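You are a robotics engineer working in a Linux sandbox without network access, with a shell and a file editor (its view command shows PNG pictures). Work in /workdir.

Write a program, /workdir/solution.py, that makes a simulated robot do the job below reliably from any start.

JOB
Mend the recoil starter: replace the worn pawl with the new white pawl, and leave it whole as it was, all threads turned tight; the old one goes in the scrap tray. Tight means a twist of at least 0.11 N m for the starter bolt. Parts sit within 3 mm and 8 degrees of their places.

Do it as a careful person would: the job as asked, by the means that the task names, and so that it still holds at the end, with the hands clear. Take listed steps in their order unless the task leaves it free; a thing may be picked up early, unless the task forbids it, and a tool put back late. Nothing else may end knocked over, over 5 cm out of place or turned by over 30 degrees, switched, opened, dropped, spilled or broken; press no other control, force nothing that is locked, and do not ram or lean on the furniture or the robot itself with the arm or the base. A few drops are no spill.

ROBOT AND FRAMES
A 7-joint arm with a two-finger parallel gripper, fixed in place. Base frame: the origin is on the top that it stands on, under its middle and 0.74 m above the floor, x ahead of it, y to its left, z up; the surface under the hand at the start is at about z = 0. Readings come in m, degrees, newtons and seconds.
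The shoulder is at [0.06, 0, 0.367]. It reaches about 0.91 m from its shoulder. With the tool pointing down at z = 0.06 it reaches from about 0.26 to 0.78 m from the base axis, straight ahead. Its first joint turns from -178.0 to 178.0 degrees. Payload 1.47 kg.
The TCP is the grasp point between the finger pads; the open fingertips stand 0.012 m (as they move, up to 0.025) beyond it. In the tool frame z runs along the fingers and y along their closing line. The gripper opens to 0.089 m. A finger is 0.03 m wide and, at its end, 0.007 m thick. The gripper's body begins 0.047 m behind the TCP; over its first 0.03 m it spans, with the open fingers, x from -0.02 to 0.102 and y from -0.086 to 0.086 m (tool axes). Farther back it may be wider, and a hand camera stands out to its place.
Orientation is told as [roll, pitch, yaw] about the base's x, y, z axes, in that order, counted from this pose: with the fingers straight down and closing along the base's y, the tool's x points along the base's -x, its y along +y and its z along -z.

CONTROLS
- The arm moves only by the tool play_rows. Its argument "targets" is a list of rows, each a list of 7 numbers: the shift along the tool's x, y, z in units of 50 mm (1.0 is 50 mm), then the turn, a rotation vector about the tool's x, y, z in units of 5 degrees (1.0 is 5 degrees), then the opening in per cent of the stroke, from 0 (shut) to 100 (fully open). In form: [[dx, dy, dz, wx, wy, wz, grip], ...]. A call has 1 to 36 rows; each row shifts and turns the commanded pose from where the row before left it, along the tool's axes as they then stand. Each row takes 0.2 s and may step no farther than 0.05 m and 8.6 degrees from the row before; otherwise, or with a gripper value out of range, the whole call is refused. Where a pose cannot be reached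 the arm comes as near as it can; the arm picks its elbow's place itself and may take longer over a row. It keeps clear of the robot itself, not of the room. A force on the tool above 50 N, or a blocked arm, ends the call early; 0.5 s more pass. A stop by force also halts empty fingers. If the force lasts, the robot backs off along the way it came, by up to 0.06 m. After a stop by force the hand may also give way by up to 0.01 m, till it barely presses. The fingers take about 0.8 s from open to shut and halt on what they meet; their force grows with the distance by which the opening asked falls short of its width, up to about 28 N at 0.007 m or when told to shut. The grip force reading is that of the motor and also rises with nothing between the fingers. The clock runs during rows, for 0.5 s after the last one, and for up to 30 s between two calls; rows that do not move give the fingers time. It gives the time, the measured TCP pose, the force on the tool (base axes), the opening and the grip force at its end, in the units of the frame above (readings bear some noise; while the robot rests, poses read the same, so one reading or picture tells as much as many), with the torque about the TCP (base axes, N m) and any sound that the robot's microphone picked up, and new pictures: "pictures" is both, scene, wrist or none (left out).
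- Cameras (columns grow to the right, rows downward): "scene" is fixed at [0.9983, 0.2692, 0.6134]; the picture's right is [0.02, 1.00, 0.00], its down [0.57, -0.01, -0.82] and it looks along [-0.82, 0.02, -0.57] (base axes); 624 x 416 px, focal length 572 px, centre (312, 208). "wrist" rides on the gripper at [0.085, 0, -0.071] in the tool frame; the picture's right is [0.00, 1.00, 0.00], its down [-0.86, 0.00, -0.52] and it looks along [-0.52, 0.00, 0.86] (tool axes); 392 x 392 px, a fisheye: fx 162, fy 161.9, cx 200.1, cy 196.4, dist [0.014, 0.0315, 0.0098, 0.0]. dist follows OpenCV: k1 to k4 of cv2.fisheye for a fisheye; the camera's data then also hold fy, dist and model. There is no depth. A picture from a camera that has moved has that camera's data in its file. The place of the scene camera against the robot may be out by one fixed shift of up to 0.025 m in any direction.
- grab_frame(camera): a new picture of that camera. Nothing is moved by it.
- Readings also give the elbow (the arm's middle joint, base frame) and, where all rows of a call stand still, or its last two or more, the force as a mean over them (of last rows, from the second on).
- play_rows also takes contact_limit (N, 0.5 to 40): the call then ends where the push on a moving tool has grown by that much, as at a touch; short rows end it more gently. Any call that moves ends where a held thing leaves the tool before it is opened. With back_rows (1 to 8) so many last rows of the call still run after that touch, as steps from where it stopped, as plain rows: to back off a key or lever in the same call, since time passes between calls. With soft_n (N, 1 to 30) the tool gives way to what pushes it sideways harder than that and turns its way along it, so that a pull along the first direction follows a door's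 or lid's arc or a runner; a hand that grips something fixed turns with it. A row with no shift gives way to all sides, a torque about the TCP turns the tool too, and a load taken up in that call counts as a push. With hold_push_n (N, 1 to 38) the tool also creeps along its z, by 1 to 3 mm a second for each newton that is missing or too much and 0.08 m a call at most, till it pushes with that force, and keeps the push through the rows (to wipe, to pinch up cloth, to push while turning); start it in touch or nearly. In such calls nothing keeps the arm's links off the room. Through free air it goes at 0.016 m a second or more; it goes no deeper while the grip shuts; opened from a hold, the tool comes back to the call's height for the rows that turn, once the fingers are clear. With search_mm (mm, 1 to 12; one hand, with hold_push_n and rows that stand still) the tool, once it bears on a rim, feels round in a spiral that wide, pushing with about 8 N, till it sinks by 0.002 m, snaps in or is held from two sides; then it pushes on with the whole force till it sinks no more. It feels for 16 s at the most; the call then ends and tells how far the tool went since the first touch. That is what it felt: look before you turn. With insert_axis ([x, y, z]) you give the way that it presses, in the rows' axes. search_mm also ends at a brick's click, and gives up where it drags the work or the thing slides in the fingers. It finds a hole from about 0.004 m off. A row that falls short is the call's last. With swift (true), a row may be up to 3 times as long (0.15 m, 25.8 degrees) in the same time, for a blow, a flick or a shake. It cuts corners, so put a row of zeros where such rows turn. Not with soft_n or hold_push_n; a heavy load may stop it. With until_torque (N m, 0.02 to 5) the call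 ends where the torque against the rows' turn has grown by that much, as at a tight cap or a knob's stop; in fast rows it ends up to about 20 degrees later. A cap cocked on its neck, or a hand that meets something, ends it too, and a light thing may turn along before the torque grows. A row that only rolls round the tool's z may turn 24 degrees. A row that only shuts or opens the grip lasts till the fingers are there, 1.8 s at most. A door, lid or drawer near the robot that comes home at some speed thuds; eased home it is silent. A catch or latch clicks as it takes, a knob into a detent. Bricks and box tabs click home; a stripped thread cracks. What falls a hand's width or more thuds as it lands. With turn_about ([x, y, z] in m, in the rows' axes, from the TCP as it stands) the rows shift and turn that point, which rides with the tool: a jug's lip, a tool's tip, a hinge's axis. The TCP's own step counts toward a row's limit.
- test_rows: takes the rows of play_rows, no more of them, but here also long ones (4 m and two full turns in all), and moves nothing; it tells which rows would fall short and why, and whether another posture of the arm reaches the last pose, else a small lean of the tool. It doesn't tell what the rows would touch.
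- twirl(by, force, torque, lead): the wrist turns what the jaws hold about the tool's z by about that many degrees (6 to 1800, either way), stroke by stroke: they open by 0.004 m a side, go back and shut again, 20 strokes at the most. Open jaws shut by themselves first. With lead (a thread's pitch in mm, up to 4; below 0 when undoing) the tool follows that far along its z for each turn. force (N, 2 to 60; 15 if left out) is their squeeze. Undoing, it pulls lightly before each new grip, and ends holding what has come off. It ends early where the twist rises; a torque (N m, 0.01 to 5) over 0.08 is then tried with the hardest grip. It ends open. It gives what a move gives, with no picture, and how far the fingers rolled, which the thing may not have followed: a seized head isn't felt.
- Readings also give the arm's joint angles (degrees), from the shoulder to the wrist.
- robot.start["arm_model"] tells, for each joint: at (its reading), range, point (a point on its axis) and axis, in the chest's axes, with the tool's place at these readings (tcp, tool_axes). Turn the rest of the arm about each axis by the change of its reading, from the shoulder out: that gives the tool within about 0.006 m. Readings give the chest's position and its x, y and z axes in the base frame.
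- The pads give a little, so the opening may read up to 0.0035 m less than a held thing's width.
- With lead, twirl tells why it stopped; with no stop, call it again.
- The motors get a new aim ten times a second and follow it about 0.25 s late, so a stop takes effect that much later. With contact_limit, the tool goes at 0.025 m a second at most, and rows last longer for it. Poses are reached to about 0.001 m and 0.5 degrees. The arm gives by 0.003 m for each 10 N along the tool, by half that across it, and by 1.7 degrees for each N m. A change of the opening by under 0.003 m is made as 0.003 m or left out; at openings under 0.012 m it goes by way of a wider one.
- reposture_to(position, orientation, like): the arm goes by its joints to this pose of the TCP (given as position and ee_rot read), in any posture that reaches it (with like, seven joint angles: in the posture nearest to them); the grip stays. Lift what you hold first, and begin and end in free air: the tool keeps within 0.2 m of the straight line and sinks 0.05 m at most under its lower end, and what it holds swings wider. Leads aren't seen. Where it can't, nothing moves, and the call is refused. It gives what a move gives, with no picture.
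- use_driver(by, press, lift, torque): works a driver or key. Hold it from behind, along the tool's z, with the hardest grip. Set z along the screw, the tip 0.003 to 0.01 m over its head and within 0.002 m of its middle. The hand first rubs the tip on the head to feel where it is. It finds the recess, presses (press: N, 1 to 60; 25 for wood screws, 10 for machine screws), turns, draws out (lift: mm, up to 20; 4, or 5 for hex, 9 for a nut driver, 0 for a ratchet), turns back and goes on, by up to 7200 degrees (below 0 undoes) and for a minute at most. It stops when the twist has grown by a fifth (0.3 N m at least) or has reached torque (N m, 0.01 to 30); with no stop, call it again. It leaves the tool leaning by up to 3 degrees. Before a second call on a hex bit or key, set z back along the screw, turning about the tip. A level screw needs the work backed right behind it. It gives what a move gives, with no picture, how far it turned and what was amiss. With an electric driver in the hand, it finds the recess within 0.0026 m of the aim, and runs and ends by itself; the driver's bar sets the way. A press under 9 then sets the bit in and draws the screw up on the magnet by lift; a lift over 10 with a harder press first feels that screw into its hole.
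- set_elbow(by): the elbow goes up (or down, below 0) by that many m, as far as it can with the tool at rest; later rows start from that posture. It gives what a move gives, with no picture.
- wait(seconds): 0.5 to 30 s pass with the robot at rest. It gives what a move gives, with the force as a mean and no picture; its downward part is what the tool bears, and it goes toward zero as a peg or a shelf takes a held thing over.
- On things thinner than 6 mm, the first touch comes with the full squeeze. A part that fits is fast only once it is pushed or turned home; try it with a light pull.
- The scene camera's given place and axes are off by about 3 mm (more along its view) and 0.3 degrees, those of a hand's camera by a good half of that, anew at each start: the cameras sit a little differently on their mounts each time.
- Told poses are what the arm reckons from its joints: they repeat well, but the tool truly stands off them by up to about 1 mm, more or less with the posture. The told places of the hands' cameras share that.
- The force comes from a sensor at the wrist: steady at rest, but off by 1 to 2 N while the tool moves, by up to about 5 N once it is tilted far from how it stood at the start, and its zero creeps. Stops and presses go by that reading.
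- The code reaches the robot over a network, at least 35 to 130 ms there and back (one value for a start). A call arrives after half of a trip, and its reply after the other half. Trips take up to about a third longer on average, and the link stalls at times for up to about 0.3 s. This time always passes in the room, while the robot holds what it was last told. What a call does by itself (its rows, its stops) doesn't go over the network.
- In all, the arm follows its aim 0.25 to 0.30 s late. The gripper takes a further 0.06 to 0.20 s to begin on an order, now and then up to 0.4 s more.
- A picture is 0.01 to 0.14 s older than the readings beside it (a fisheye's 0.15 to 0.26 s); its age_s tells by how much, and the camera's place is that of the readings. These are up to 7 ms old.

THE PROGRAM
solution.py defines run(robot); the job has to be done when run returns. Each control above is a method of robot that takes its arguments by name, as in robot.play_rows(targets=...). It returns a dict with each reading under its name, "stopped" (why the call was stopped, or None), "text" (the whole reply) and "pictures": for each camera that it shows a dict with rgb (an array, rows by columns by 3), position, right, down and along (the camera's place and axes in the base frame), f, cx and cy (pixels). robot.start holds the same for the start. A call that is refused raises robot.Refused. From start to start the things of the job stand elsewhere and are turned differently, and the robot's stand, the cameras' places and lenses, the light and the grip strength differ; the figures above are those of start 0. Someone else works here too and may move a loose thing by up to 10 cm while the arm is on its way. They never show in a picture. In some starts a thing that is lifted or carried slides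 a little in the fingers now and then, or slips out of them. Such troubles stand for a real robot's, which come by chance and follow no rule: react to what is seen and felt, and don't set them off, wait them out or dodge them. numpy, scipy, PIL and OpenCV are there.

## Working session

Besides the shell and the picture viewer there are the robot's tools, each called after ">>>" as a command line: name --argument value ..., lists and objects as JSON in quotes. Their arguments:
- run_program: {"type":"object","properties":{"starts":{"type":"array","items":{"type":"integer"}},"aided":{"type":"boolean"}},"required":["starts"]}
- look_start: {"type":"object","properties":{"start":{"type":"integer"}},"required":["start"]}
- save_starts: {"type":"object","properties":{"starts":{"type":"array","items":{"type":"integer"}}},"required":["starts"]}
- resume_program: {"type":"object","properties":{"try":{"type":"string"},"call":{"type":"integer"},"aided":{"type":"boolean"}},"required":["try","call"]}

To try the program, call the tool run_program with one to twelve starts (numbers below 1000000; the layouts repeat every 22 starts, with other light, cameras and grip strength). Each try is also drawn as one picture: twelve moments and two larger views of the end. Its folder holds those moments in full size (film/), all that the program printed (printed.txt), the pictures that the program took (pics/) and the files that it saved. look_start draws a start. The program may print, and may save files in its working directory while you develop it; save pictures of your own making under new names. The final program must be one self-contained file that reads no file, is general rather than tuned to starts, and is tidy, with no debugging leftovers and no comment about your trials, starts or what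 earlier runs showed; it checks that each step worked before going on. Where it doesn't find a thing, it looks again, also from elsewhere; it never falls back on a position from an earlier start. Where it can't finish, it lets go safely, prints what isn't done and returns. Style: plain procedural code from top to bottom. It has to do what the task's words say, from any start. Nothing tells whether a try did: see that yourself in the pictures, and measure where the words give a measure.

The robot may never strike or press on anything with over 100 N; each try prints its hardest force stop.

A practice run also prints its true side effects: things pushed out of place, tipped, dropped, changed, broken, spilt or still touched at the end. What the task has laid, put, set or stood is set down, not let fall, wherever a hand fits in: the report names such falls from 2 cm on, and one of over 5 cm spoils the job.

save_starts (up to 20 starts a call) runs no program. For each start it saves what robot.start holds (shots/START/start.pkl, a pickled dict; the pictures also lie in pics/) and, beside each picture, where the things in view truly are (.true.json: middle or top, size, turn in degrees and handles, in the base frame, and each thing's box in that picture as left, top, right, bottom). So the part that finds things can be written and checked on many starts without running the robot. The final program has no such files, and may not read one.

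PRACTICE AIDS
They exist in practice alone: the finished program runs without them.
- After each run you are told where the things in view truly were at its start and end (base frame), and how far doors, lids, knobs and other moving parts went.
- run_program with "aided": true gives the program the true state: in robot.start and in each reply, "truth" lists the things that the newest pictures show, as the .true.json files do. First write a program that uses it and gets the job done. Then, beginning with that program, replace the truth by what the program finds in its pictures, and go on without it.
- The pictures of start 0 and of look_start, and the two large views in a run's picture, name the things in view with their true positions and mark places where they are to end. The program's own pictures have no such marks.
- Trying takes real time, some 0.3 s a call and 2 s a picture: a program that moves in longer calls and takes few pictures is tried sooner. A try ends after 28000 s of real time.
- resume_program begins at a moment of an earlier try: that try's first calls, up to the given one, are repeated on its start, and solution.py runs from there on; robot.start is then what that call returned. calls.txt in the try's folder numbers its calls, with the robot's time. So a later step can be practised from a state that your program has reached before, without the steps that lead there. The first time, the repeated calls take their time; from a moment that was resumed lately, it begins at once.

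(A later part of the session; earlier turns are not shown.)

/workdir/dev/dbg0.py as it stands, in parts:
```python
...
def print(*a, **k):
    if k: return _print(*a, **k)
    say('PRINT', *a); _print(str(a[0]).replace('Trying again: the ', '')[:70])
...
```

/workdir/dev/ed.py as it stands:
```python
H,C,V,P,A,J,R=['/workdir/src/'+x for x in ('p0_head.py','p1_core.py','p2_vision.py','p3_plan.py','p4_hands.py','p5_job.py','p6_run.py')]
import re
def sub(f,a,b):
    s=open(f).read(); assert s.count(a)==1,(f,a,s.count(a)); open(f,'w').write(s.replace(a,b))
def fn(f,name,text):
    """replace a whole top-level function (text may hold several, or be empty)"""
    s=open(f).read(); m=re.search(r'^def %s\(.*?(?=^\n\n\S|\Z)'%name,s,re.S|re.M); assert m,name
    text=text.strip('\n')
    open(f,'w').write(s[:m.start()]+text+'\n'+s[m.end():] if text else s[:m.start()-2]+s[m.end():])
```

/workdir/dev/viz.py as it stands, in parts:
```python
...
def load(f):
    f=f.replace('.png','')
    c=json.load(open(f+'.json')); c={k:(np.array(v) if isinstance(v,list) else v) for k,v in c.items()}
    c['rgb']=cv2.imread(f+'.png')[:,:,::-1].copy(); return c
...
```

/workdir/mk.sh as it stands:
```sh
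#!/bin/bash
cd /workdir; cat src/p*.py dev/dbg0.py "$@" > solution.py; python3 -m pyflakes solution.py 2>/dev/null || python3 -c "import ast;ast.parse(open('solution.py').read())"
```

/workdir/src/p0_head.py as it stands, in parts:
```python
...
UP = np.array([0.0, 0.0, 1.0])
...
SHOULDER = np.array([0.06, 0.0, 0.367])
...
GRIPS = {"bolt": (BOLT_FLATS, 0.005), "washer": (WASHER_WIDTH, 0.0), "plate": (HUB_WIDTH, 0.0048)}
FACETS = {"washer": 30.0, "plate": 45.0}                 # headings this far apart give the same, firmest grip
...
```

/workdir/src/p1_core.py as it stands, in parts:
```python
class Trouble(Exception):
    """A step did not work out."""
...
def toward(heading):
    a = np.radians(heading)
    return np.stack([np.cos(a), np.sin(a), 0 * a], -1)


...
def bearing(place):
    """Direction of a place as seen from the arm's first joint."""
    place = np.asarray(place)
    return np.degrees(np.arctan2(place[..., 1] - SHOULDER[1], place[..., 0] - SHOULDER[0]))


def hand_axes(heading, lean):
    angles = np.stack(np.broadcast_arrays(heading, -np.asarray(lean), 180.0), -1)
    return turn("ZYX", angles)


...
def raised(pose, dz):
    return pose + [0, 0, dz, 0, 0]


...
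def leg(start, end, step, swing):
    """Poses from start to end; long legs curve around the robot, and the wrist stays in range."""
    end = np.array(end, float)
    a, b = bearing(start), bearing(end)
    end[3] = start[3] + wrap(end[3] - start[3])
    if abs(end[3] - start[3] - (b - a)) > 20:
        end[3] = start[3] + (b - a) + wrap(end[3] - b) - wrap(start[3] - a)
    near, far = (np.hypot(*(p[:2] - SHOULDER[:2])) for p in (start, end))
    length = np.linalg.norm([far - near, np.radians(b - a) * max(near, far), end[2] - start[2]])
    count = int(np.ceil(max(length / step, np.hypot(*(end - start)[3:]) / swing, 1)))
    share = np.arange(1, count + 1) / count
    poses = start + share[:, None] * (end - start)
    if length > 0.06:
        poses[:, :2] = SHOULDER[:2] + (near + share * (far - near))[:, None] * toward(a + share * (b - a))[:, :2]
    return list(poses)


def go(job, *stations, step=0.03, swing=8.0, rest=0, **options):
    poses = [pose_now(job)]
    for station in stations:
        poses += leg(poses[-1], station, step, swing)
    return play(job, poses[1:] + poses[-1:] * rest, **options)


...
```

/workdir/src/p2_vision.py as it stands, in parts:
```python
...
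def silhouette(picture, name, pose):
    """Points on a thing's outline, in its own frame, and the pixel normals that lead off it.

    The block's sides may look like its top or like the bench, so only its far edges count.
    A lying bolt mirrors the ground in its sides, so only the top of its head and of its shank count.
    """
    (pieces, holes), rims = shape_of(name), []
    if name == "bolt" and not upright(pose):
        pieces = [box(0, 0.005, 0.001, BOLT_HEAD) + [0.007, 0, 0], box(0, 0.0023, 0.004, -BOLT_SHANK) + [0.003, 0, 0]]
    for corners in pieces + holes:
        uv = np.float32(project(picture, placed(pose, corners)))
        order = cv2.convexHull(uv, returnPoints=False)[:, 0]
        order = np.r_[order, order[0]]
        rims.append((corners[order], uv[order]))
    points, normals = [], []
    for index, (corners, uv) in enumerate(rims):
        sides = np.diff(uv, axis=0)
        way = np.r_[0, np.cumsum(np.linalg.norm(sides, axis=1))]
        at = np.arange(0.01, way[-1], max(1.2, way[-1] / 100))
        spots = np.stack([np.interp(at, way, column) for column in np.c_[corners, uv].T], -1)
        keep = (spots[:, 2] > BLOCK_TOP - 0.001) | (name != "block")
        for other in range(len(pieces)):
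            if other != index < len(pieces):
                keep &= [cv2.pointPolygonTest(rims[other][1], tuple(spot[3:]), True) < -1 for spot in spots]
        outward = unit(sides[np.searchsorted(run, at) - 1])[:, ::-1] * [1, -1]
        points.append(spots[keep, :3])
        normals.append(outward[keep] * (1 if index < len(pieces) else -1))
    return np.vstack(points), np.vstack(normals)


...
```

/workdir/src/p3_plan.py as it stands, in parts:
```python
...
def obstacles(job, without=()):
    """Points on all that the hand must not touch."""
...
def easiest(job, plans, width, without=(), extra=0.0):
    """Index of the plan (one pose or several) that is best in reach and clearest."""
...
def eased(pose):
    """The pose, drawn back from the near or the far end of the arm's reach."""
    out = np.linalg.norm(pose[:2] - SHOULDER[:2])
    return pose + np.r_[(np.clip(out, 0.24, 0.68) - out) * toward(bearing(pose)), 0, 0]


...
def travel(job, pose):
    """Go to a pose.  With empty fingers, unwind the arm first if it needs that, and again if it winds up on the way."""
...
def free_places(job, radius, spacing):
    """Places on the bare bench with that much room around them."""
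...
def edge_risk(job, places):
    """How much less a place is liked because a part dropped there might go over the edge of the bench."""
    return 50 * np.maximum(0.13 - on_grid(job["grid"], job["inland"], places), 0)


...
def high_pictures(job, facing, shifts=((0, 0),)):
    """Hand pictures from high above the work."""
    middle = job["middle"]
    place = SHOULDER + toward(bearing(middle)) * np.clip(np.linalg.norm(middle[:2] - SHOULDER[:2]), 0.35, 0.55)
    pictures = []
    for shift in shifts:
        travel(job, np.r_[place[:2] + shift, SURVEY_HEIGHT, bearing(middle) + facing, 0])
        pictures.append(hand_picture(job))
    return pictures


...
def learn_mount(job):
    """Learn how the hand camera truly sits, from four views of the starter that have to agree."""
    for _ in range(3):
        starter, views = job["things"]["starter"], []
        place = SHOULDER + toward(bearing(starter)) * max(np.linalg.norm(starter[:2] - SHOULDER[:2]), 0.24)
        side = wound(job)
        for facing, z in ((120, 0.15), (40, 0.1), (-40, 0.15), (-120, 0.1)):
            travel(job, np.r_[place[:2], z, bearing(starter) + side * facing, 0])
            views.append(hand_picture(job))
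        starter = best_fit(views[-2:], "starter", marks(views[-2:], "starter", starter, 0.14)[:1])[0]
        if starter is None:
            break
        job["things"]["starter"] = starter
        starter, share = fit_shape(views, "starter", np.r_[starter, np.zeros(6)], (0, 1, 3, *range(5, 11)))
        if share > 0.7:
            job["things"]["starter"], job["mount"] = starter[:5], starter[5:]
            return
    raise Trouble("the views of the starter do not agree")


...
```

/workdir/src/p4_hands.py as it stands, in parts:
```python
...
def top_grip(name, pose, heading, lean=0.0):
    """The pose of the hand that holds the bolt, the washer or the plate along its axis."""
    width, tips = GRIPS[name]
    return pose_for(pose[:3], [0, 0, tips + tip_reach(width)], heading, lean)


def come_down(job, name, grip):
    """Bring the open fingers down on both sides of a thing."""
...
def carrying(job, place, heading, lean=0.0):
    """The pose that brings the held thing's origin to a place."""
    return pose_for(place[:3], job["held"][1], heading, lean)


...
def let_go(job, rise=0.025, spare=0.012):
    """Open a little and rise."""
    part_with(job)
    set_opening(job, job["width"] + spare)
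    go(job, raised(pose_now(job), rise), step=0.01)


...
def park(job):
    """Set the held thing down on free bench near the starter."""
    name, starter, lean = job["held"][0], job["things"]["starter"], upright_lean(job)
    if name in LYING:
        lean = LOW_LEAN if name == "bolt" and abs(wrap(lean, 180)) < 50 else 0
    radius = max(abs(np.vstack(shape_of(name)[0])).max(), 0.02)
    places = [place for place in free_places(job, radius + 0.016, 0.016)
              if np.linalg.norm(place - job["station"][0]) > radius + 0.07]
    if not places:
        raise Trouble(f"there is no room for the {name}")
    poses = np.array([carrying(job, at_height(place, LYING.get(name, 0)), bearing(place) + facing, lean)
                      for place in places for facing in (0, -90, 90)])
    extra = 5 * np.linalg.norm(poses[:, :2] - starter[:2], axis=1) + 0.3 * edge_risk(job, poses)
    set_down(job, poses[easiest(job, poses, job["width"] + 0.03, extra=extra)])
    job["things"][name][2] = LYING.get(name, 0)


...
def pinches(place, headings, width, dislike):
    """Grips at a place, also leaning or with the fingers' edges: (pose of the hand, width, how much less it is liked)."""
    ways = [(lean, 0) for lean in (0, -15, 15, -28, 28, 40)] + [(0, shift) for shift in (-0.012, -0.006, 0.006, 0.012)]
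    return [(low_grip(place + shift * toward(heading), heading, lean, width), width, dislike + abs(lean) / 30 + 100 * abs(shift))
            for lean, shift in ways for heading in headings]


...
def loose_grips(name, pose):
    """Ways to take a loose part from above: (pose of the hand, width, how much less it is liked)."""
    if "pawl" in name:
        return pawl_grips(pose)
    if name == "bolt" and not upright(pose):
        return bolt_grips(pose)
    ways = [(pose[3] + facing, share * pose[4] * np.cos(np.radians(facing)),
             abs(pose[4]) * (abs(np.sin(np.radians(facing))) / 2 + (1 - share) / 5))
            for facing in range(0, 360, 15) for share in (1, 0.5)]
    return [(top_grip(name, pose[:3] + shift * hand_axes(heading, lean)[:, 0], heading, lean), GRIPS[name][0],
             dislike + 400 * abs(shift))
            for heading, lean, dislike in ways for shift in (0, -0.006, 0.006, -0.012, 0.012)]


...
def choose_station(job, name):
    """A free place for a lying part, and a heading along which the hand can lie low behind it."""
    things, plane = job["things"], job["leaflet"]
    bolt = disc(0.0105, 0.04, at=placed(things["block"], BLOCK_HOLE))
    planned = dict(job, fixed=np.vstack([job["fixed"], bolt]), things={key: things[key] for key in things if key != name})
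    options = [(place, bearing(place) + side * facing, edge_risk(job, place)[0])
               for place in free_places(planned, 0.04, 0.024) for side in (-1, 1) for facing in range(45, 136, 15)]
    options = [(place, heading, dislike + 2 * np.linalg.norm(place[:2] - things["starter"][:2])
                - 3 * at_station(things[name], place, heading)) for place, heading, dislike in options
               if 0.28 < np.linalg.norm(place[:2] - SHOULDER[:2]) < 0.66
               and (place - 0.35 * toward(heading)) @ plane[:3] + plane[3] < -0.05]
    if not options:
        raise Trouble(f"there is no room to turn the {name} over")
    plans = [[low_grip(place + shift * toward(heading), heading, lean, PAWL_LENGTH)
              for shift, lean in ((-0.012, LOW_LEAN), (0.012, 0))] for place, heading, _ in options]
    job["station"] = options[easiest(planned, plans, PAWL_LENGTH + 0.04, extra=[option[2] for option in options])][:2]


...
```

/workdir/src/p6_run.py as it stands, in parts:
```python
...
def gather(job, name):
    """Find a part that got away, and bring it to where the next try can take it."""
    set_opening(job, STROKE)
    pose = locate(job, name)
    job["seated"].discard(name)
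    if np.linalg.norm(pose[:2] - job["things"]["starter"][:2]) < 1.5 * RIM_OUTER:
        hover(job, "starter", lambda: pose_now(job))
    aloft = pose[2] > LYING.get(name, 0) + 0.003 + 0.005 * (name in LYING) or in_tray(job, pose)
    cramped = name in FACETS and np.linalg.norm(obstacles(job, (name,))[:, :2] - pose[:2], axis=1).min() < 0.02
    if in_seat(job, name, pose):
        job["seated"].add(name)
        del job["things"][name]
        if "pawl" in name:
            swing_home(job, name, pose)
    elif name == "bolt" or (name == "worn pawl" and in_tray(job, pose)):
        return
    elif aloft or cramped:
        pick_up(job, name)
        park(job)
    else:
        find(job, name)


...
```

```bash
cd /workdir && sed -i 's/np.searchsorted(run, at)/np.searchsorted(way, at)/' src/p2_vision.py && grep -nw "run\|upright" src/*.py | cut -c1-140; cat > dev/smoke.py <<'EOF'
import pickle, ast, collections, builtins, os
src = open('/workdir/solution.py').read()
os.chdir('/tmp'); G = {}; exec(src.split('# ---- debug harness')[0], G); exec(src, {})
t = ast.parse(src.split('# ---- debug harness')[0])
funcs = {n.name for n in t.body if isinstance(n, ast.FunctionDef)}
for f in t.body:
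    if isinstance(f, ast.FunctionDef):
        st = {x.id for x in ast.walk(f) if isinstance(x, ast.Name) and isinstance(x.ctx, ast.Store)} | {x.arg for x in ast.walk(f) if isinstance(x, ast.arg)} | {x.name for x in ast.walk(f) if isinstance(x, (ast.FunctionDef, ast.ExceptHandler)) and x is not f}
        ld = {x.id for x in ast.walk(f) if isinstance(x, ast.Name) and isinstance(x.ctx, ast.Load)}
        called = {id(x.func) for x in ast.walk(f) if isinstance(x, ast.Call)}
        bad = ld - st - set(G) - set(dir(builtins))
        if bad: print('UNDEFINED', f.name, bad)
        if st - ld - {'_', None}: print('UNUSED LOCAL', f.name, st - ld - {'_', None})
        val = {x.id for x in ast.walk(f) if isinstance(x, ast.Name) and id(x) not in called and x.id in funcs} - {'look_for', 'look_around'}
        if val and f.name != 'run': print('FUNCTION AS VALUE', f.name, val)
used = {x.id for x in ast.walk(t) if isinstance(x, ast.Name) and isinstance(x.ctx, ast.Load)}
print('unused', [n for n in G if n not in used and not n.startswith('__') and n != 'run'])
name, middle, pictures, truth, _ = pickle.load(open('/workdir/keep/smoke_fall.pkl', 'rb'))
job = pickle.load(open('/workdir/keep/smoke_job.pkl', 'rb'))
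print(G['recognise'](job, 'tray', job['survey'], job['middle'], .55), G['viewpoint'](job, middle), len(G['free_places'](job, .04, .024)))
G['choose_station'](job, 'pawl'); print(job['station'])
print('smoke ok')
EOF
cp runs/037_start37/fall_177.pkl keep/smoke_fall.pkl; cp runs/037_start37/job_152.pkl keep/smoke_job.pkl; printf '#!/bin/sh\npython3 /workdir/dev/smoke.py\n' > ck; chmod +x ck; cat src/p*.py > solution.py; ./ck
```

```text
src/p1_core.py:212:    """Roll the upright hand clockwise, sinking a little and pushing lightly.  Returns why it stopped early, or None."""
src/p2_vision.py:126:def upright(pose):
src/p2_vision.py:137:    if name == "bolt" and not upright(pose):
src/p2_vision.py:359:    """The leaflet, filled in from the points on its face: its points, and the upright plane through its foot."""
src/p2_vision.py:393:        tips_freely = name in FACETS or (name == "bolt" and not upright(guess))
src/p3_plan.py:90:    """Where a leaning hand can come upright."""
src/p3_plan.py:95:    """Up, across at the lowest clear height, and down to the pose.  The hand goes across upright if it can."""
src/p3_plan.py:120:    """Joints one and three may wind up against each other.  Undo that near a pose, where the upper arm is nearly upright
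src/p4_hands.py:95:    """The lean of the hand at which the held thing stands upright."""
src/p4_hands.py:187:    if name == "bolt" and not upright(pose):
src/p4_hands.py:267:        if upright(pose):
src/p6_run.py:63:def run(robot):
unused []
[ 0.66602533  0.13316673  0.         -4.81166371  0.        ] [0.61359999 0.03219772 0.099      3.32860803 0.        ] 155
(array([ 0.682, -0.01 ,  0.   ]), np.float64(74.0789253414494))
smoke ok
```

>>> run_program --starts '[55,56]'

```text
start 55: the program ran to its end; ended at 691 s after 332 calls; force stops 0; side effects: none; picture: runs/041_start55/film.png
truly, at the start (base frame, m): recoil starter middle [0.367, 0.055, 0.031], turned -20.0 degrees; white pawl middle [0.739, 0.06, 0.011], turned -110.0 degrees; guide plate middle [0.359, 0.058, 0.051], turned -20.0 degrees; brake washer middle [0.359, 0.058, 0.059], turned -20.0 degrees; starter bolt middle [0.359, 0.058, 0.057], turned -20.0 degrees; scrap top [0.691, 0.17, 0.004], turned -1.0 degrees; starter leaflet middle [0.471, 0.413, 0.133], turned 0.0 degrees
truly, at the end (base frame, m): recoil starter middle [0.365, 0.052, 0.031], turned -21.0 degrees; white pawl middle [0.389, 0.056, 0.032], turned -20.0 degrees; guide plate middle [0.357, 0.055, 0.051], turned -21.0 degrees; brake washer middle [0.358, 0.056, 0.059], turned -21.0 degrees; starter bolt middle [0.357, 0.055, 0.057], turned 95.0 degrees; worn pawl middle [0.694, 0.17, 0.011], turned -73.0 degrees; scrap top [0.691, 0.17, 0.004], turned -1.0 degrees; pawl block middle [0.659, 0.03, 0.008], turned -1.0 degrees; starter leaflet middle [0.471, 0.413, 0.133], turned 0.0 degrees; scrap tray middle [0.691, 0.17, 0.015], turned -1.0 degrees
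Trying again: the pawl slipped from the fingers
Trying again: the plate slipped from the fingers
The starter is mended.

start 56: the program ran to its end; ended at 550 s after 294 calls; force stops 0; side effects: none; picture: runs/041_start56/film.png
truly, at the start (base frame, m): recoil starter middle [0.383, 0.119, 0.031], turned -14.0 degrees; white pawl middle [0.525, 0.012, 0.011], turned -130.0 degrees; guide plate middle [0.375, 0.121, 0.051], turned -14.0 degrees; brake washer middle [0.375, 0.121, 0.059], turned -14.0 degrees; starter bolt middle [0.375, 0.121, 0.057], turned -14.0 degrees; scrap top [0.671, 0.172, 0.004], turned -2.0 degrees; starter leaflet middle [0.334, 0.363, 0.133], turned -4.0 degrees
truly, at the end (base frame, m): recoil starter middle [0.383, 0.12, 0.031], turned -14.0 degrees; white pawl middle [0.344, 0.117, 0.032], turned 166.0 degrees; white pawl middle [0.406, 0.127, 0.032], turned -12.0 degrees; guide plate middle [0.715, 0.332, 0.007], turned -17.0 degrees; brake washer middle [0.515, 0.182, 0.003], turned -8.0 degrees; starter bolt middle [0.635, 0.021, 0.022], turned -27.0 degrees; worn pawl middle [0.673, 0.172, 0.011], turned -73.0 degrees; scrap top [0.671, 0.172, 0.004], turned -2.0 degrees; scrap tray middle [0.671, 0.172, 0.015], turned -2.0 degrees; pawl block middle [0.635, 0.033, 0.008], turned -2.0 degrees; starter leaflet middle [0.334, 0.363, 0.133], turned -4.0 degrees
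Trying again: the plate is not in the fingers
Trying again: a place is out of reach
Trying again: a place is out of reach
Trying again: a place is out of reach
Trying again: a place is out of reach
Trying again: a place is out of reach
Trying again: a place is out of reach
Trying again: a place is out of reach
Trying again: a place is out of reach
Trying again: a place is out of reach
Not done: put the plate back, put the washer back, put the bolt in, tighten the bolt
```

```bash
cd /workdir; ./mk.sh dev/e0.py && ./ck | tail -1
```

```text
smoke ok
```

View /workdir/runs/041_start56/film.png

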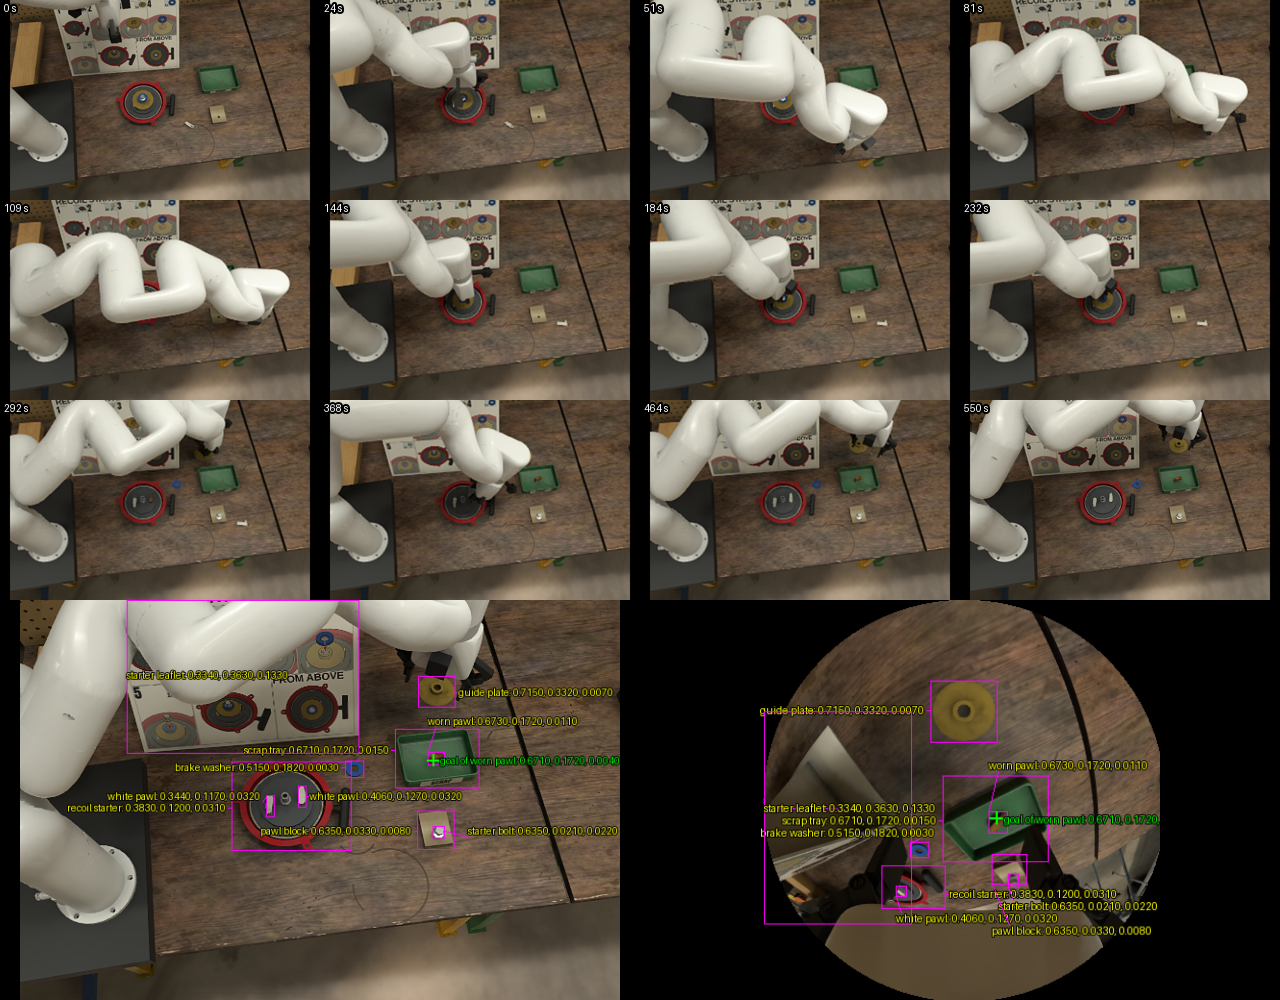

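```bash
cd /workdir && cat > /tmp/ed3.py <<'EOF'
exec(open('/workdir/dev/ed.py').read())
sub(A, """    extra = 5 * np.linalg.norm(poses[:, :2] - starter[:2], axis=1) + 0.3 * edge_risk(job, poses)
""", """    extra = (5 * np.linalg.norm(poses[:, :2] - starter[:2], axis=1) + 0.3 * edge_risk(job, poses)
             + 10 * np.maximum(stretch(poses) - 0.6, 0))
""")
sub(C, '''def hand_axes(heading, lean):''', '''def stretch(place):
    """Level distance of a place from the arm's first joint."""
    return np.linalg.norm(place[..., :2] - SHOULDER[:2], axis=-1)


def hand_axes(heading, lean):''')
sub(C, "    near, far = (np.hypot(*(p[:2] - SHOULDER[:2])) for p in (start, end))\n", "    near, far = stretch(start), stretch(end)\n")
sub(P, """    out = np.linalg.norm(pose[:2] - SHOULDER[:2])
    return pose + np.r_[(np.clip(out, 0.24, 0.68) - out) * toward(bearing(pose)), 0, 0]""",
"""    return pose + np.r_[(np.clip(stretch(pose), 0.24, 0.68) - stretch(pose)) * toward(bearing(pose)), 0, 0]""")
sub(P, "np.clip(np.linalg.norm(middle[:2] - SHOULDER[:2]), 0.35, 0.55)", "np.clip(stretch(middle), 0.35, 0.55)")
sub(P, "max(np.linalg.norm(starter[:2] - SHOULDER[:2]), 0.24)", "max(stretch(starter), 0.24)")
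sub(A, "0.28 < np.linalg.norm(place[:2] - SHOULDER[:2]) < 0.66", "0.28 < stretch(place) < 0.66")
sub(A, """    return [(top_grip(name, pose[:3] + shift * hand_axes(heading, lean)[:, 0], heading, lean), GRIPS[name][0],
             dislike + 400 * abs(shift))
            for heading, lean, dislike in ways for shift in (0, -0.006, 0.006, -0.012, 0.012)]
""", """    width, tips = GRIPS[name]
    along = [(top_grip(name, pose[:3] + shift * hand_axes(heading, lean)[:, 0], heading, lean), width, dislike + 400 * abs(shift))
             for heading, lean, dislike in ways for shift in (0, -0.006, 0.006, -0.012, 0.012)]
    return along + pinches(pose[:3] + tips * UP, bearing(pose) + np.array([0, -30, 30]), width, 5 + abs(pose[4]))
""")
sub(R, """    cramped = name in FACETS and np.linalg.norm(obstacles(job, (name,))[:, :2] - pose[:2], axis=1).min() < 0.02
""", """    room = np.linalg.norm(obstacles(job, (name,))[:, :2] - pose[:2], axis=1).min()
    awkward = name in FACETS and (room < 0.02 or not 0.22 < stretch(pose) < 0.69)
""")
sub(R, "aloft or cramped", "aloft or awkward")
EOF
python3 /tmp/ed3.py; grep -n "SHOULDER\[:2\]" src/*.py | cut -c1-150; cat > dev/e19.py <<'EOF'

# park the first washer and plate far out, then treat them as got away
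_take_off = take_off
def take_off(job, name):
    global park
    old = park
    def far(job):
        places = [p for p in free_places(job, .06, .016) if .69 < stretch(p) < .705]
        poses = np.array([carrying(job, p, bearing(p)) for p in places])
        pose = poses[easiest(job, poses, .06, extra=edge_risk(job, poses + np.c_[.1 * toward(bearing(poses)), 0 * poses[:, :2]]) + np.linalg.norm(poses[:, :2] - job['things']['starter'][:2], axis=1))]
        travel(job, raised(pose, .03))
        go(job, raised(pose, .03) + np.r_[(.04 if name == 'plate' else .08) * toward(bearing(pose)), 0, 22])
        let_go(job)
    if name in job['seated']:
        park = far
        try: _take_off(job, name)
        finally: park = old
        raise Trouble('far ' + name)
EOF
./mk.sh dev/e19.py && ./ck
```

```text
src/p1_core.py:37:    return np.linalg.norm(place[..., :2] - SHOULDER[:2], axis=-1)
src/p1_core.py:195:        poses[:, :2] = SHOULDER[:2] + (near + share * (far - near))[:, None] * toward(a + share * (b - a))[:, :2]
unused []
[ 0.666   0.1332  0.     -4.8117  0.    ] [0.6136 0.0322 0.099  3.3286 0.    ] 155
(array([ 0.682, -0.01 ,  0.   ]), np.float64(74.0789253414494))
smoke ok
```

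>>> run_program --starts '[56,46]' --aided true

```text
start 56: the program ran to its end; ended at 721 s after 340 calls; force stops 0; side effects: none; picture: runs/042_start56/film.png
truly, at the start (base frame, m): recoil starter middle [0.383, 0.119, 0.031], turned -14.0 degrees; white pawl middle [0.525, 0.012, 0.011], turned -130.0 degrees; guide plate middle [0.375, 0.121, 0.051], turned -14.0 degrees; brake washer middle [0.375, 0.121, 0.059], turned -14.0 degrees; starter bolt middle [0.375, 0.121, 0.057], turned -14.0 degrees; scrap top [0.671, 0.172, 0.004], turned -2.0 degrees; starter leaflet middle [0.334, 0.363, 0.133], turned -4.0 degrees
truly, at the end (base frame, m): recoil starter middle [0.383, 0.118, 0.031], turned -14.0 degrees; white pawl middle [0.406, 0.125, 0.032], turned -14.0 degrees; guide plate middle [0.375, 0.121, 0.051], turned -15.0 degrees; brake washer middle [0.375, 0.12, 0.059], turned 10.0 degrees; starter bolt middle [0.375, 0.12, 0.057], turned 104.0 degrees; worn pawl middle [0.673, 0.172, 0.011], turned -74.0 degrees; scrap top [0.671, 0.172, 0.004], turned -2.0 degrees; starter leaflet middle [0.334, 0.363, 0.133], turned -4.0 degrees; pawl block middle [0.637, 0.034, 0.008], turned -1.0 degrees; scrap tray middle [0.671, 0.172, 0.015], turned -2.0 degrees
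Trying again: far washer
Trying again: far plate
The starter is mended.

start 46: the program ran to its end; ended at 773 s after 360 calls; force stops 0; side effects: none; picture: runs/042_start46/film.png
truly, at the start (base frame, m): recoil starter middle [0.305, 0.154, 0.031], turned -7.0 degrees; white pawl middle [0.589, 0.101, 0.011], turned 150.0 degrees; guide plate middle [0.297, 0.156, 0.051], turned -7.0 degrees; brake washer middle [0.297, 0.156, 0.059], turned -7.0 degrees; starter bolt middle [0.297, 0.156, 0.057], turned -7.0 degrees; scrap top [0.598, 0.297, 0.004], turned 11.0 degrees; pawl block middle [0.596, 0.154, 0.008], turned 11.0 degrees; scrap tray middle [0.598, 0.297, 0.015], turned 11.0 degrees; starter leaflet middle [0.281, 0.461, 0.133], turned 27.0 degrees
truly, at the end (base frame, m): recoil starter middle [0.306, 0.155, 0.031], turned -9.0 degrees; white pawl middle [0.329, 0.164, 0.032], turned -8.0 degrees; guide plate middle [0.299, 0.157, 0.051], turned -10.0 degrees; brake washer middle [0.298, 0.156, 0.059], turned -10.0 degrees; starter bolt middle [0.298, 0.156, 0.057], turned 117.0 degrees; worn pawl middle [0.599, 0.299, 0.011], turned -59.0 degrees; scrap top [0.598, 0.297, 0.004], turned 11.0 degrees; starter leaflet middle [0.281, 0.461, 0.133], turned 27.0 degrees; pawl block middle [0.595, 0.154, 0.008], turned 11.0 degrees; scrap tray middle [0.598, 0.297, 0.015], turned 11.0 degrees
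Trying again: far washer
Trying again: far plate
The starter is mended.
```

```bash
cd /workdir && for s in 56 46; do grep -h "= locate\| take \(washer\|plate\)\|shut_on \(washer\|plate\)" runs/042_start$s/log.txt | cut -c1-150; done; ./mk.sh dev/e0.py && ./ck | tail -1
```

```text
#121 shut_on washer [  0.3745   0.1206   0.0571 346.4754   0.    ] 0.0330
   = locate [  0.7352   0.4099   0.0008 300.1358   3.101 ]
#139 take washer [  0.7352   0.4099   0.0008 300.1358   3.101 ] [ 0.734   0.4078  0.0297 61.263  28.    ] 0.0330
#141 shut_on washer [  0.7352   0.4099   0.0009 300.1358   3.101 ] 0.0330
#153 shut_on plate [  0.3746   0.1208   0.044  346.5125   0.    ] 0.0240
   = locate [  0.7028   0.3864  -0.0022 299.3435   1.0252]
#171 take plate [  0.7028   0.3864  -0.0022 299.3435   1.0252] [ 0.7027  0.3862  0.0307 61.0098 15.    ] 0.0240
#172 shut_on plate [  0.7028   0.3864  -0.0022 299.3435   1.0252] 0.0240
#224 take plate [  0.5303   0.1818   0.     -10.5084   1.032 ] [  0.5303   0.1818   0.0299 396.1482   0.    ] 0.0240
#225 shut_on plate [  0.5303   0.1818   0.     -10.5084   1.032 ] 0.0240
#245 take washer [  0.5622   0.0849   0.     -21.4217   2.3447] [  0.5622   0.0849   0.0247 429.4327   0.    ] 0.0330
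#247 shut_on washer [  0.5622   0.0849  -0.     -21.4217   2.3447] 0.0330
#140 shut_on washer [  0.2982   0.1559   0.0574 353.0148   0.    ] 0.0330
   = locate [0.6685 0.498  0.0027 0.9581 5.0931]
#158 take washer [0.6685 0.498  0.0027 0.9581 5.0931] [ 0.6667  0.4965  0.0315 39.297  28.    ] 0.0330
#159 shut_on washer [0.6685 0.498  0.0027 0.9581 5.0931] 0.0330
#169 shut_on plate [  0.2977   0.1558   0.0443 352.982    0.    ] 0.0240
   = locate [ 0.6384  0.4716 -0.0003 14.2073  0.5339]
#187 take plate [ 0.6384  0.4716 -0.0003 14.2073  0.5339] [ 0.6382  0.4715  0.0327 39.195  15.    ] 0.0240
#188 shut_on plate [ 0.6384  0.4716 -0.0003 14.2073  0.5339] 0.0240
#239 take plate [  0.4217   0.2492   0.     -80.6667   0.1304] [  0.4217   0.2492   0.0299 304.434    0.    ] 0.0240
#240 shut_on plate [  0.4217   0.2492   0.     -80.6667   0.1304] 0.0240
#256 take washer [  0.3418   0.2967   0.     -81.9536   1.9005] [  0.3418   0.2967   0.0247 316.3012   0.    ] 0.0330
#258 shut_on washer [  0.3418   0.2967   0.0004 -81.9536   1.9005] 0.0330
smoke ok
```

>>> run_program --starts '[44,45,47,48,49,50,51,52,53,54,56,58]' --aided true

```text
start 44: the program ran to its end; ended at 685 s after 319 calls; force stops 0; side effects: none; picture: runs/043_start44/film.png
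truly, at the start (base frame, m): recoil starter middle [0.244, 0.237, 0.031], turned 45.0 degrees; white pawl middle [0.332, 0.476, 0.011], turned 60.0 degrees; guide plate middle [0.238, 0.231, 0.051], turned 45.0 degrees; brake washer middle [0.238, 0.231, 0.059], turned 45.0 degrees; starter bolt middle [0.238, 0.231, 0.057], turned 45.0 degrees; scrap top [0.435, 0.513, 0.004], turned 36.0 degrees; pawl block middle [0.492, 0.382, 0.008], turned 36.0 degrees; starter leaflet middle [0.118, 0.499, 0.133], turned 38.0 degrees; scrap tray middle [0.435, 0.513, 0.015], turned 36.0 degrees
truly, at the end (base frame, m): recoil starter middle [0.244, 0.236, 0.031], turned 45.0 degrees; white pawl middle [0.251, 0.26, 0.032], turned 45.0 degrees; guide plate middle [0.239, 0.231, 0.051], turned 45.0 degrees; brake washer middle [0.239, 0.23, 0.059], turned 44.0 degrees; starter bolt middle [0.238, 0.23, 0.057], turned 134.0 degrees; worn pawl middle [0.422, 0.519, 0.01], turned 45.0 degrees; scrap top [0.435, 0.513, 0.004], turned 36.0 degrees; starter leaflet middle [0.118, 0.499, 0.133], turned 38.0 degrees; pawl block middle [0.493, 0.382, 0.008], turned 36.0 degrees; scrap tray middle [0.435, 0.513, 0.015], turned 36.0 degrees
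washer slipped from the fingers
The starter is mended.

start 45: the program ran to its end; ended at 752 s after 366 calls; force stops 0; side effects: none; picture: runs/043_start45/film.png
truly, at the start (base frame, m): recoil starter middle [0.483, 0.21, 0.031], turned 112.0 degrees; white pawl middle [0.283, 0.196, 0.011], turned 94.0 degrees; guide plate middle [0.486, 0.203, 0.051], turned 112.0 degrees; brake washer middle [0.486, 0.203, 0.059], turned 112.0 degrees; starter bolt middle [0.486, 0.203, 0.057], turned 112.0 degrees; scrap top [0.211, 0.287, 0.004], turned -28.0 degrees; scrap tray middle [0.211, 0.287, 0.015], turned -28.0 degrees; pawl block middle [0.079, 0.278, 0.008], turned 177.0 degrees; starter leaflet middle [0.471, -0.056, 0.133], turned 175.0 degrees
truly, at the end (base frame, m): recoil starter middle [0.482, 0.212, 0.031], turned 108.0 degrees; white pawl middle [0.505, 0.181, 0.032], turned -70.0 degrees; guide plate middle [0.484, 0.204, 0.051], turned 107.0 degrees; brake washer middle [0.484, 0.204, 0.059], turned 106.0 degrees; starter bolt middle [0.484, 0.204, 0.057], turned -136.0 degrees; worn pawl middle [0.212, 0.288, 0.011], turned -131.0 degrees; scrap top [0.211, 0.287, 0.004], turned -28.0 degrees; starter leaflet middle [0.471, -0.056, 0.133], turned 175.0 degrees; scrap tray middle [0.211, 0.287, 0.015], turned -28.0 degrees; length of timber middle [0.765, -0.053, 0.019], turned -96.0 degrees; pawl block middle [0.079, 0.277, 0.008], turned 178.0 degrees
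The starter is mended.

start 47: the program ran to its end; ended at 736 s after 361 calls; force stops 0; side effects: none; picture: runs/043_start47/film.png
truly, at the start (base frame, m): recoil starter middle [0.409, 0.254, 0.031], turned 164.0 degrees; white pawl middle [0.37, 0.124, 0.011], turned 69.0 degrees; guide plate middle [0.417, 0.251, 0.051], turned 164.0 degrees; brake washer middle [0.417, 0.251, 0.059], turned 164.0 degrees; starter bolt middle [0.417, 0.251, 0.057], turned 164.0 degrees; scrap top [0.182, 0.207, 0.004], turned 88.0 degrees; scrap tray middle [0.182, 0.207, 0.015], turned 88.0 degrees; pawl block middle [0.077, 0.26, 0.008], turned 177.0 degrees
truly, at the end (base frame, m): recoil starter middle [0.411, 0.255, 0.031], turned 163.0 degrees; white pawl middle [0.45, 0.256, 0.032], turned -16.0 degrees; guide plate middle [0.419, 0.253, 0.051], turned 164.0 degrees; brake washer middle [0.418, 0.253, 0.059], turned 162.0 degrees; starter bolt middle [0.419, 0.253, 0.057], turned -76.0 degrees; worn pawl middle [0.185, 0.198, 0.01], turned -151.0 degrees; scrap top [0.182, 0.207, 0.004], turned 88.0 degrees; scrap tray middle [0.182, 0.207, 0.015], turned 88.0 degrees; pawl block middle [0.078, 0.26, 0.008], turned 176.0 degrees; starter leaflet middle [0.376, -0.148, 0.133], turned 164.0 degrees
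plate is not in the fingers
The starter is mended.

start 48: the program ran to its end; ended at 680 s after 319 calls; force stops 0; side effects: none; picture: runs/043_start48/film.png
truly, at the start (base frame, m): recoil starter middle [0.284, 0.329, 0.031], turned 41.0 degrees; white pawl middle [0.428, 0.234, 0.011], turned 147.0 degrees; guide plate middle [0.278, 0.324, 0.051], turned 41.0 degrees; brake washer middle [0.278, 0.324, 0.059], turned 41.0 degrees; starter bolt middle [0.278, 0.324, 0.057], turned 41.0 degrees; worn pawl middle [0.292, 0.352, 0.032], turned 41.0 degrees; scrap top [0.456, 0.523, 0.004], turned 34.0 degrees; starter leaflet middle [0.007, 0.518, 0.133], turned 36.0 degrees
truly, at the end (base frame, m): recoil starter middle [0.285, 0.331, 0.031], turned 41.0 degrees; white pawl middle [0.293, 0.353, 0.032], turned 41.0 degrees; guide plate middle [0.279, 0.326, 0.051], turned 41.0 degrees; brake washer middle [0.28, 0.325, 0.059], turned 40.0 degrees; starter bolt middle [0.279, 0.326, 0.057], turned 122.0 degrees; worn pawl middle [0.457, 0.524, 0.011], turned -35.0 degrees; scrap top [0.456, 0.523, 0.004], turned 34.0 degrees; pawl block middle [0.51, 0.391, 0.008], turned 34.0 degrees; scrap tray middle [0.456, 0.523, 0.015], turned 34.0 degrees; starter leaflet middle [0.007, 0.518, 0.133], turned 36.0 degrees
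The starter is mended.

start 49: the program ran to its end; ended at 1077 s after 490 calls; force stops 0; side effects: none; picture: runs/043_start49/film.png
truly, at the start (base frame, m): recoil starter middle [0.232, 0.251, 0.031], turned 1.0 degrees; white pawl middle [0.371, 0.406, 0.011], turned -60.0 degrees; guide plate middle [0.224, 0.251, 0.051], turned 1.0 degrees; brake washer middle [0.224, 0.251, 0.059], turned 1.0 degrees; starter bolt middle [0.224, 0.251, 0.057], turned 1.0 degrees; worn pawl middle [0.253, 0.263, 0.032], turned 1.0 degrees; scrap top [0.437, 0.547, 0.004], turned 35.0 degrees; pawl block middle [0.493, 0.416, 0.008], turned 35.0 degrees; scrap tray middle [0.437, 0.547, 0.015], turned 35.0 degrees; starter leaflet middle [0.123, 0.612, 0.133], turned 35.0 degrees
truly, at the end (base frame, m): recoil starter middle [0.232, 0.253, 0.031], turned 1.0 degrees; white pawl middle [0.253, 0.266, 0.032], turned 3.0 degrees; guide plate middle [0.225, 0.254, 0.051], turned 1.0 degrees; brake washer middle [0.225, 0.254, 0.059], turned 117.0 degrees; starter bolt middle [0.224, 0.253, 0.057], turned 138.0 degrees; worn pawl middle [0.439, 0.55, 0.011], turned -35.0 degrees; scrap top [0.437, 0.547, 0.004], turned 35.0 degrees; pawl block middle [0.492, 0.416, 0.008], turned 35.0 degrees; starter leaflet middle [0.123, 0.612, 0.133], turned 35.0 degrees; scrap tray middle [0.437, 0.547, 0.015], turned 35.0 degrees
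pawl slipped from the fingers
pawl is not in the fingers
pawl slipped from the fingers
pawl slipped from the fingers
washer slipped from the fingers
The starter is mended.

start 50: the program ran to its end; ended at 3231 s after 1323 calls; force stops 0; side effects: none; picture: runs/043_start50/film.png
truly, at the start (base frame, m): recoil starter middle [0.295, 0.364, 0.031], turned -8.0 degrees; white pawl middle [0.602, 0.495, 0.011], turned 87.0 degrees; guide plate middle [0.287, 0.365, 0.051], turned -8.0 degrees; brake washer middle [0.287, 0.365, 0.059], turned -8.0 degrees; starter bolt middle [0.287, 0.365, 0.057], turned -8.0 degrees; scrap top [0.445, 0.586, 0.004], turned 37.0 degrees; starter leaflet middle [0.007, 0.49, 0.133], turned 32.0 degrees; length of timber middle [-0.236, 0.279, 0.019], turned 124.0 degrees
truly, at the end (base frame, m): recoil starter middle [0.295, 0.364, 0.031], turned -8.0 degrees; white pawl middle [0.256, 0.358, 0.032], turned 172.0 degrees; white pawl middle [0.238, 0.22, 0.011], turned -98.0 degrees; guide plate middle [0.287, 0.365, 0.051], turned -8.0 degrees; brake washer middle [0.287, 0.365, 0.059], turned -8.0 degrees; starter bolt middle [0.287, 0.365, 0.057], turned -8.0 degrees; worn pawl middle [0.317, 0.373, 0.032], turned -8.0 degrees; scrap top [0.445, 0.586, 0.004], turned 37.0 degrees; starter leaflet middle [0.007, 0.49, 0.133], turned 32.0 degrees; pawl block middle [0.504, 0.456, 0.008], turned 37.0 degrees; scrap tray middle [0.445, 0.586, 0.015], turned 37.0 degrees
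pawl does not come to lie right
pawl does not come to lie right
pawl does not come to lie right
pawl does not come to lie right
pawl does not come to lie right
pawl does not come to lie right
pawl does not come to lie right
pawl does not come to lie right
pawl does not come to lie right
pawl does not come to lie right
Not done: lay the new pawl ready, take the bolt out, take the washer o

start 51: the program ran to its end; ended at 1080 s after 581 calls; force stops 0; side effects: none; picture: runs/043_start51/film.png
truly, at the start (base frame, m): recoil starter middle [0.377, 0.257, 0.031], turned 35.0 degrees; white pawl middle [0.576, 0.325, 0.011], turned 83.0 degrees; guide plate middle [0.371, 0.252, 0.051], turned 35.0 degrees; brake washer middle [0.371, 0.252, 0.059], turned 35.0 degrees; starter bolt middle [0.371, 0.252, 0.057], turned 35.0 degrees; worn pawl middle [0.388, 0.279, 0.032], turned 35.0 degrees; scrap top [0.497, 0.511, 0.004], turned 31.0 degrees; starter leaflet middle [0.038, 0.533, 0.133], turned 23.0 degrees; scrap tray middle [0.497, 0.511, 0.015], turned 31.0 degrees; pawl block middle [0.543, 0.375, 0.008], turned 31.0 degrees
truly, at the end (base frame, m): recoil starter middle [0.382, 0.257, 0.031], turned 32.0 degrees; white pawl middle [0.393, 0.278, 0.032], turned 34.0 degrees; guide plate middle [0.376, 0.253, 0.051], turned 31.0 degrees; brake washer middle [0.376, 0.253, 0.059], turned 28.0 degrees; starter bolt middle [0.375, 0.253, 0.057], turned 114.0 degrees; worn pawl middle [0.498, 0.511, 0.011], turned -39.0 degrees; scrap top [0.497, 0.511, 0.004], turned 31.0 degrees; pawl block middle [0.543, 0.374, 0.008], turned 30.0 degrees; scrap tray middle [0.497, 0.511, 0.015], turned 31.0 degrees; starter leaflet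 middle [0.038, 0.533, 0.133], turned 23.0 degrees
bolt does not come tight
The starter is mended.

start 52: the program ran to its end; ended at 680 s after 323 calls; force stops 0; side effects: none; picture: runs/043_start52/film.png
truly, at the start (base frame, m): recoil starter middle [0.302, 0.331, 0.031], turned 31.0 degrees; white pawl middle [0.547, 0.359, 0.011], turned -172.0 degrees; guide plate middle [0.295, 0.327, 0.051], turned 31.0 degrees; brake washer middle [0.295, 0.327, 0.059], turned 31.0 degrees; starter bolt middle [0.295, 0.327, 0.057], turned 31.0 degrees; scrap top [0.43, 0.542, 0.004], turned 37.0 degrees; starter leaflet middle [-0.017, 0.468, 0.133], turned 26.0 degrees
truly, at the end (base frame, m): recoil starter middle [0.302, 0.331, 0.031], turned 29.0 degrees; white pawl middle [0.315, 0.352, 0.032], turned 28.0 degrees; guide plate middle [0.295, 0.328, 0.051], turned 29.0 degrees; brake washer middle [0.295, 0.328, 0.059], turned 28.0 degrees; starter bolt middle [0.295, 0.327, 0.057], turned 135.0 degrees; worn pawl middle [0.432, 0.543, 0.011], turned -32.0 degrees; scrap top [0.43, 0.542, 0.004], turned 37.0 degrees; pawl block middle [0.492, 0.411, 0.008], turned 37.0 degrees; scrap tray middle [0.43, 0.542, 0.015], turned 37.0 degrees; starter leaflet middle [-0.017, 0.468, 0.133], turned 26.0 degrees
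The starter is mended.

start 53: the program ran to its end; ended at 674 s after 318 calls; force stops 0; side effects: none; picture: runs/043_start53/film.png
truly, at the start (base frame, m): recoil starter middle [0.028, -0.239, 0.031], turned -97.0 degrees; white pawl middle [0.098, -0.68, 0.011], turned 111.0 degrees; guide plate middle [0.029, -0.231, 0.051], turned -97.0 degrees; brake washer middle [0.029, -0.231, 0.059], turned -97.0 degrees; starter bolt middle [0.029, -0.231, 0.057], turned -97.0 degrees; scrap top [0.099, -0.51, 0.004], turned 1.0 degrees; scrap tray middle [0.099, -0.51, 0.015], turned 1.0 degrees; pawl block middle [0.016, -0.615, 0.008], turned -91.0 degrees
truly, at the end (base frame, m): recoil starter middle [0.028, -0.238, 0.031], turned -98.0 degrees; white pawl middle [0.037, -0.261, 0.032], turned -99.0 degrees; guide plate middle [0.029, -0.23, 0.051], turned -98.0 degrees; brake washer middle [0.028, -0.23, 0.059], turned -99.0 degrees; starter bolt middle [0.029, -0.23, 0.057], turned 44.0 degrees; worn pawl middle [0.105, -0.508, 0.01], turned -97.0 degrees; scrap top [0.099, -0.51, 0.004], turned 1.0 degrees; scrap tray middle [0.099, -0.51, 0.015], turned 1.0 degrees; starter leaflet middle [0.333, -0.37, 0.133], turned -97.0 degrees; pawl block middle [0.015, -0.614, 0.008], turned -92.0 degrees; length of timber middle [0.332, 0.078, 0.019], turned -4.0 degrees
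The starter is mended.

start 54: the program ran to its end; ended at 915 s after 410 calls; force stops 0; side effects: none; picture: runs/043_start54/film.png
truly, at the start (base frame, m): recoil starter middle [0.13, -0.223, 0.031], turned -48.0 degrees; white pawl middle [0.514, -0.603, 0.011], turned 73.0 degrees; guide plate middle [0.125, -0.217, 0.051], turned -48.0 degrees; brake washer middle [0.125, -0.217, 0.059], turned -48.0 degrees; starter bolt middle [0.125, -0.217, 0.057], turned -48.0 degrees; worn pawl middle [0.153, -0.23, 0.032], turned -48.0 degrees; scrap top [0.372, -0.277, 0.004], turned 115.0 degrees; starter leaflet middle [0.591, -0.084, 0.133], turned -60.0 degrees; scrap tray middle [0.372, -0.277, 0.015], turned 115.0 degrees
truly, at the end (base frame, m): recoil starter middle [0.13, -0.223, 0.031], turned -52.0 degrees; white pawl middle [0.153, -0.233, 0.032], turned -53.0 degrees; guide plate middle [0.126, -0.217, 0.051], turned -53.0 degrees; brake washer middle [0.126, -0.217, 0.059], turned -54.0 degrees; starter bolt middle [0.126, -0.217, 0.057], turned 126.0 degrees; worn pawl middle [0.357, -0.286, 0.01], turned 115.0 degrees; scrap top [0.372, -0.277, 0.004], turned 115.0 degrees; scrap tray middle [0.372, -0.277, 0.015], turned 115.0 degrees; pawl block middle [0.364, -0.521, 0.008], turned -59.0 degrees
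fingers do not come down beside the worn pawl
fingers do not come down beside the worn pawl
arm was stopped on its way: stopped in row 7: the arm was blocked (arm
pawl slipped from the fingers
bolt slipped from the fingers
The starter is mended.

start 56: the program ran to its end; ended at 669 s after 319 calls; force stops 0; side effects: none; picture: runs/043_start56/film.png
truly, at the start (base frame, m): recoil starter middle [0.383, 0.119, 0.031], turned -14.0 degrees; white pawl middle [0.525, 0.012, 0.011], turned -130.0 degrees; guide plate middle [0.375, 0.121, 0.051], turned -14.0 degrees; brake washer middle [0.375, 0.121, 0.059], turned -14.0 degrees; starter bolt middle [0.375, 0.121, 0.057], turned -14.0 degrees; scrap top [0.671, 0.172, 0.004], turned -2.0 degrees; starter leaflet middle [0.334, 0.363, 0.133], turned -4.0 degrees
truly, at the end (base frame, m): recoil starter middle [0.383, 0.119, 0.031], turned -15.0 degrees; white pawl middle [0.406, 0.125, 0.032], turned -16.0 degrees; guide plate middle [0.376, 0.122, 0.051], turned -15.0 degrees; brake washer middle [0.375, 0.122, 0.059], turned -16.0 degrees; starter bolt middle [0.375, 0.121, 0.057], turned 104.0 degrees; worn pawl middle [0.673, 0.174, 0.011], turned -73.0 degrees; scrap top [0.671, 0.172, 0.004], turned -2.0 degrees; starter leaflet middle [0.334, 0.363, 0.133], turned -4.0 degrees; pawl block middle [0.637, 0.034, 0.008], turned -1.0 degrees; scrap tray middle [0.671, 0.172, 0.015], turned -2.0 degrees
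The starter is mended.

start 58: the program ran to its end; ended at 671 s after 321 calls; force stops 0; side effects: none; picture: runs/043_start58/film.png
truly, at the start (base frame, m): recoil starter middle [0.313, 0.152, 0.031], turned 84.0 degrees; white pawl middle [0.32, 0.114, 0.032], turned -96.0 degrees; white pawl middle [0.473, 0.03, 0.011], turned -176.0 degrees; guide plate middle [0.312, 0.144, 0.051], turned 84.0 degrees; brake washer middle [0.312, 0.144, 0.059], turned 84.0 degrees; starter bolt middle [0.312, 0.144, 0.057], turned 84.0 degrees; scrap top [0.625, 0.277, 0.004], turned 8.0 degrees; scrap tray middle [0.625, 0.277, 0.015], turned 8.0 degrees; starter leaflet middle [0.317, 0.483, 0.133], turned 10.0 degrees; pawl block middle [0.615, 0.134, 0.008], turned 8.0 degrees
truly, at the end (base frame, m): recoil starter middle [0.314, 0.154, 0.031], turned 83.0 degrees; white pawl middle [0.321, 0.116, 0.032], turned -97.0 degrees; guide plate middle [0.313, 0.146, 0.051], turned 83.0 degrees; brake washer middle [0.313, 0.146, 0.059], turned 82.0 degrees; starter bolt middle [0.313, 0.146, 0.057], turned 173.0 degrees; worn pawl middle [0.624, 0.277, 0.011], turned 116.0 degrees; scrap top [0.625, 0.277, 0.004], turned 8.0 degrees; pawl block middle [0.616, 0.134, 0.008], turned 9.0 degrees; starter leaflet middle [0.317, 0.483, 0.133], turned 10.0 degrees; scrap tray middle [0.625, 0.277, 0.015], turned 8.0 degrees
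The starter is mended.
```

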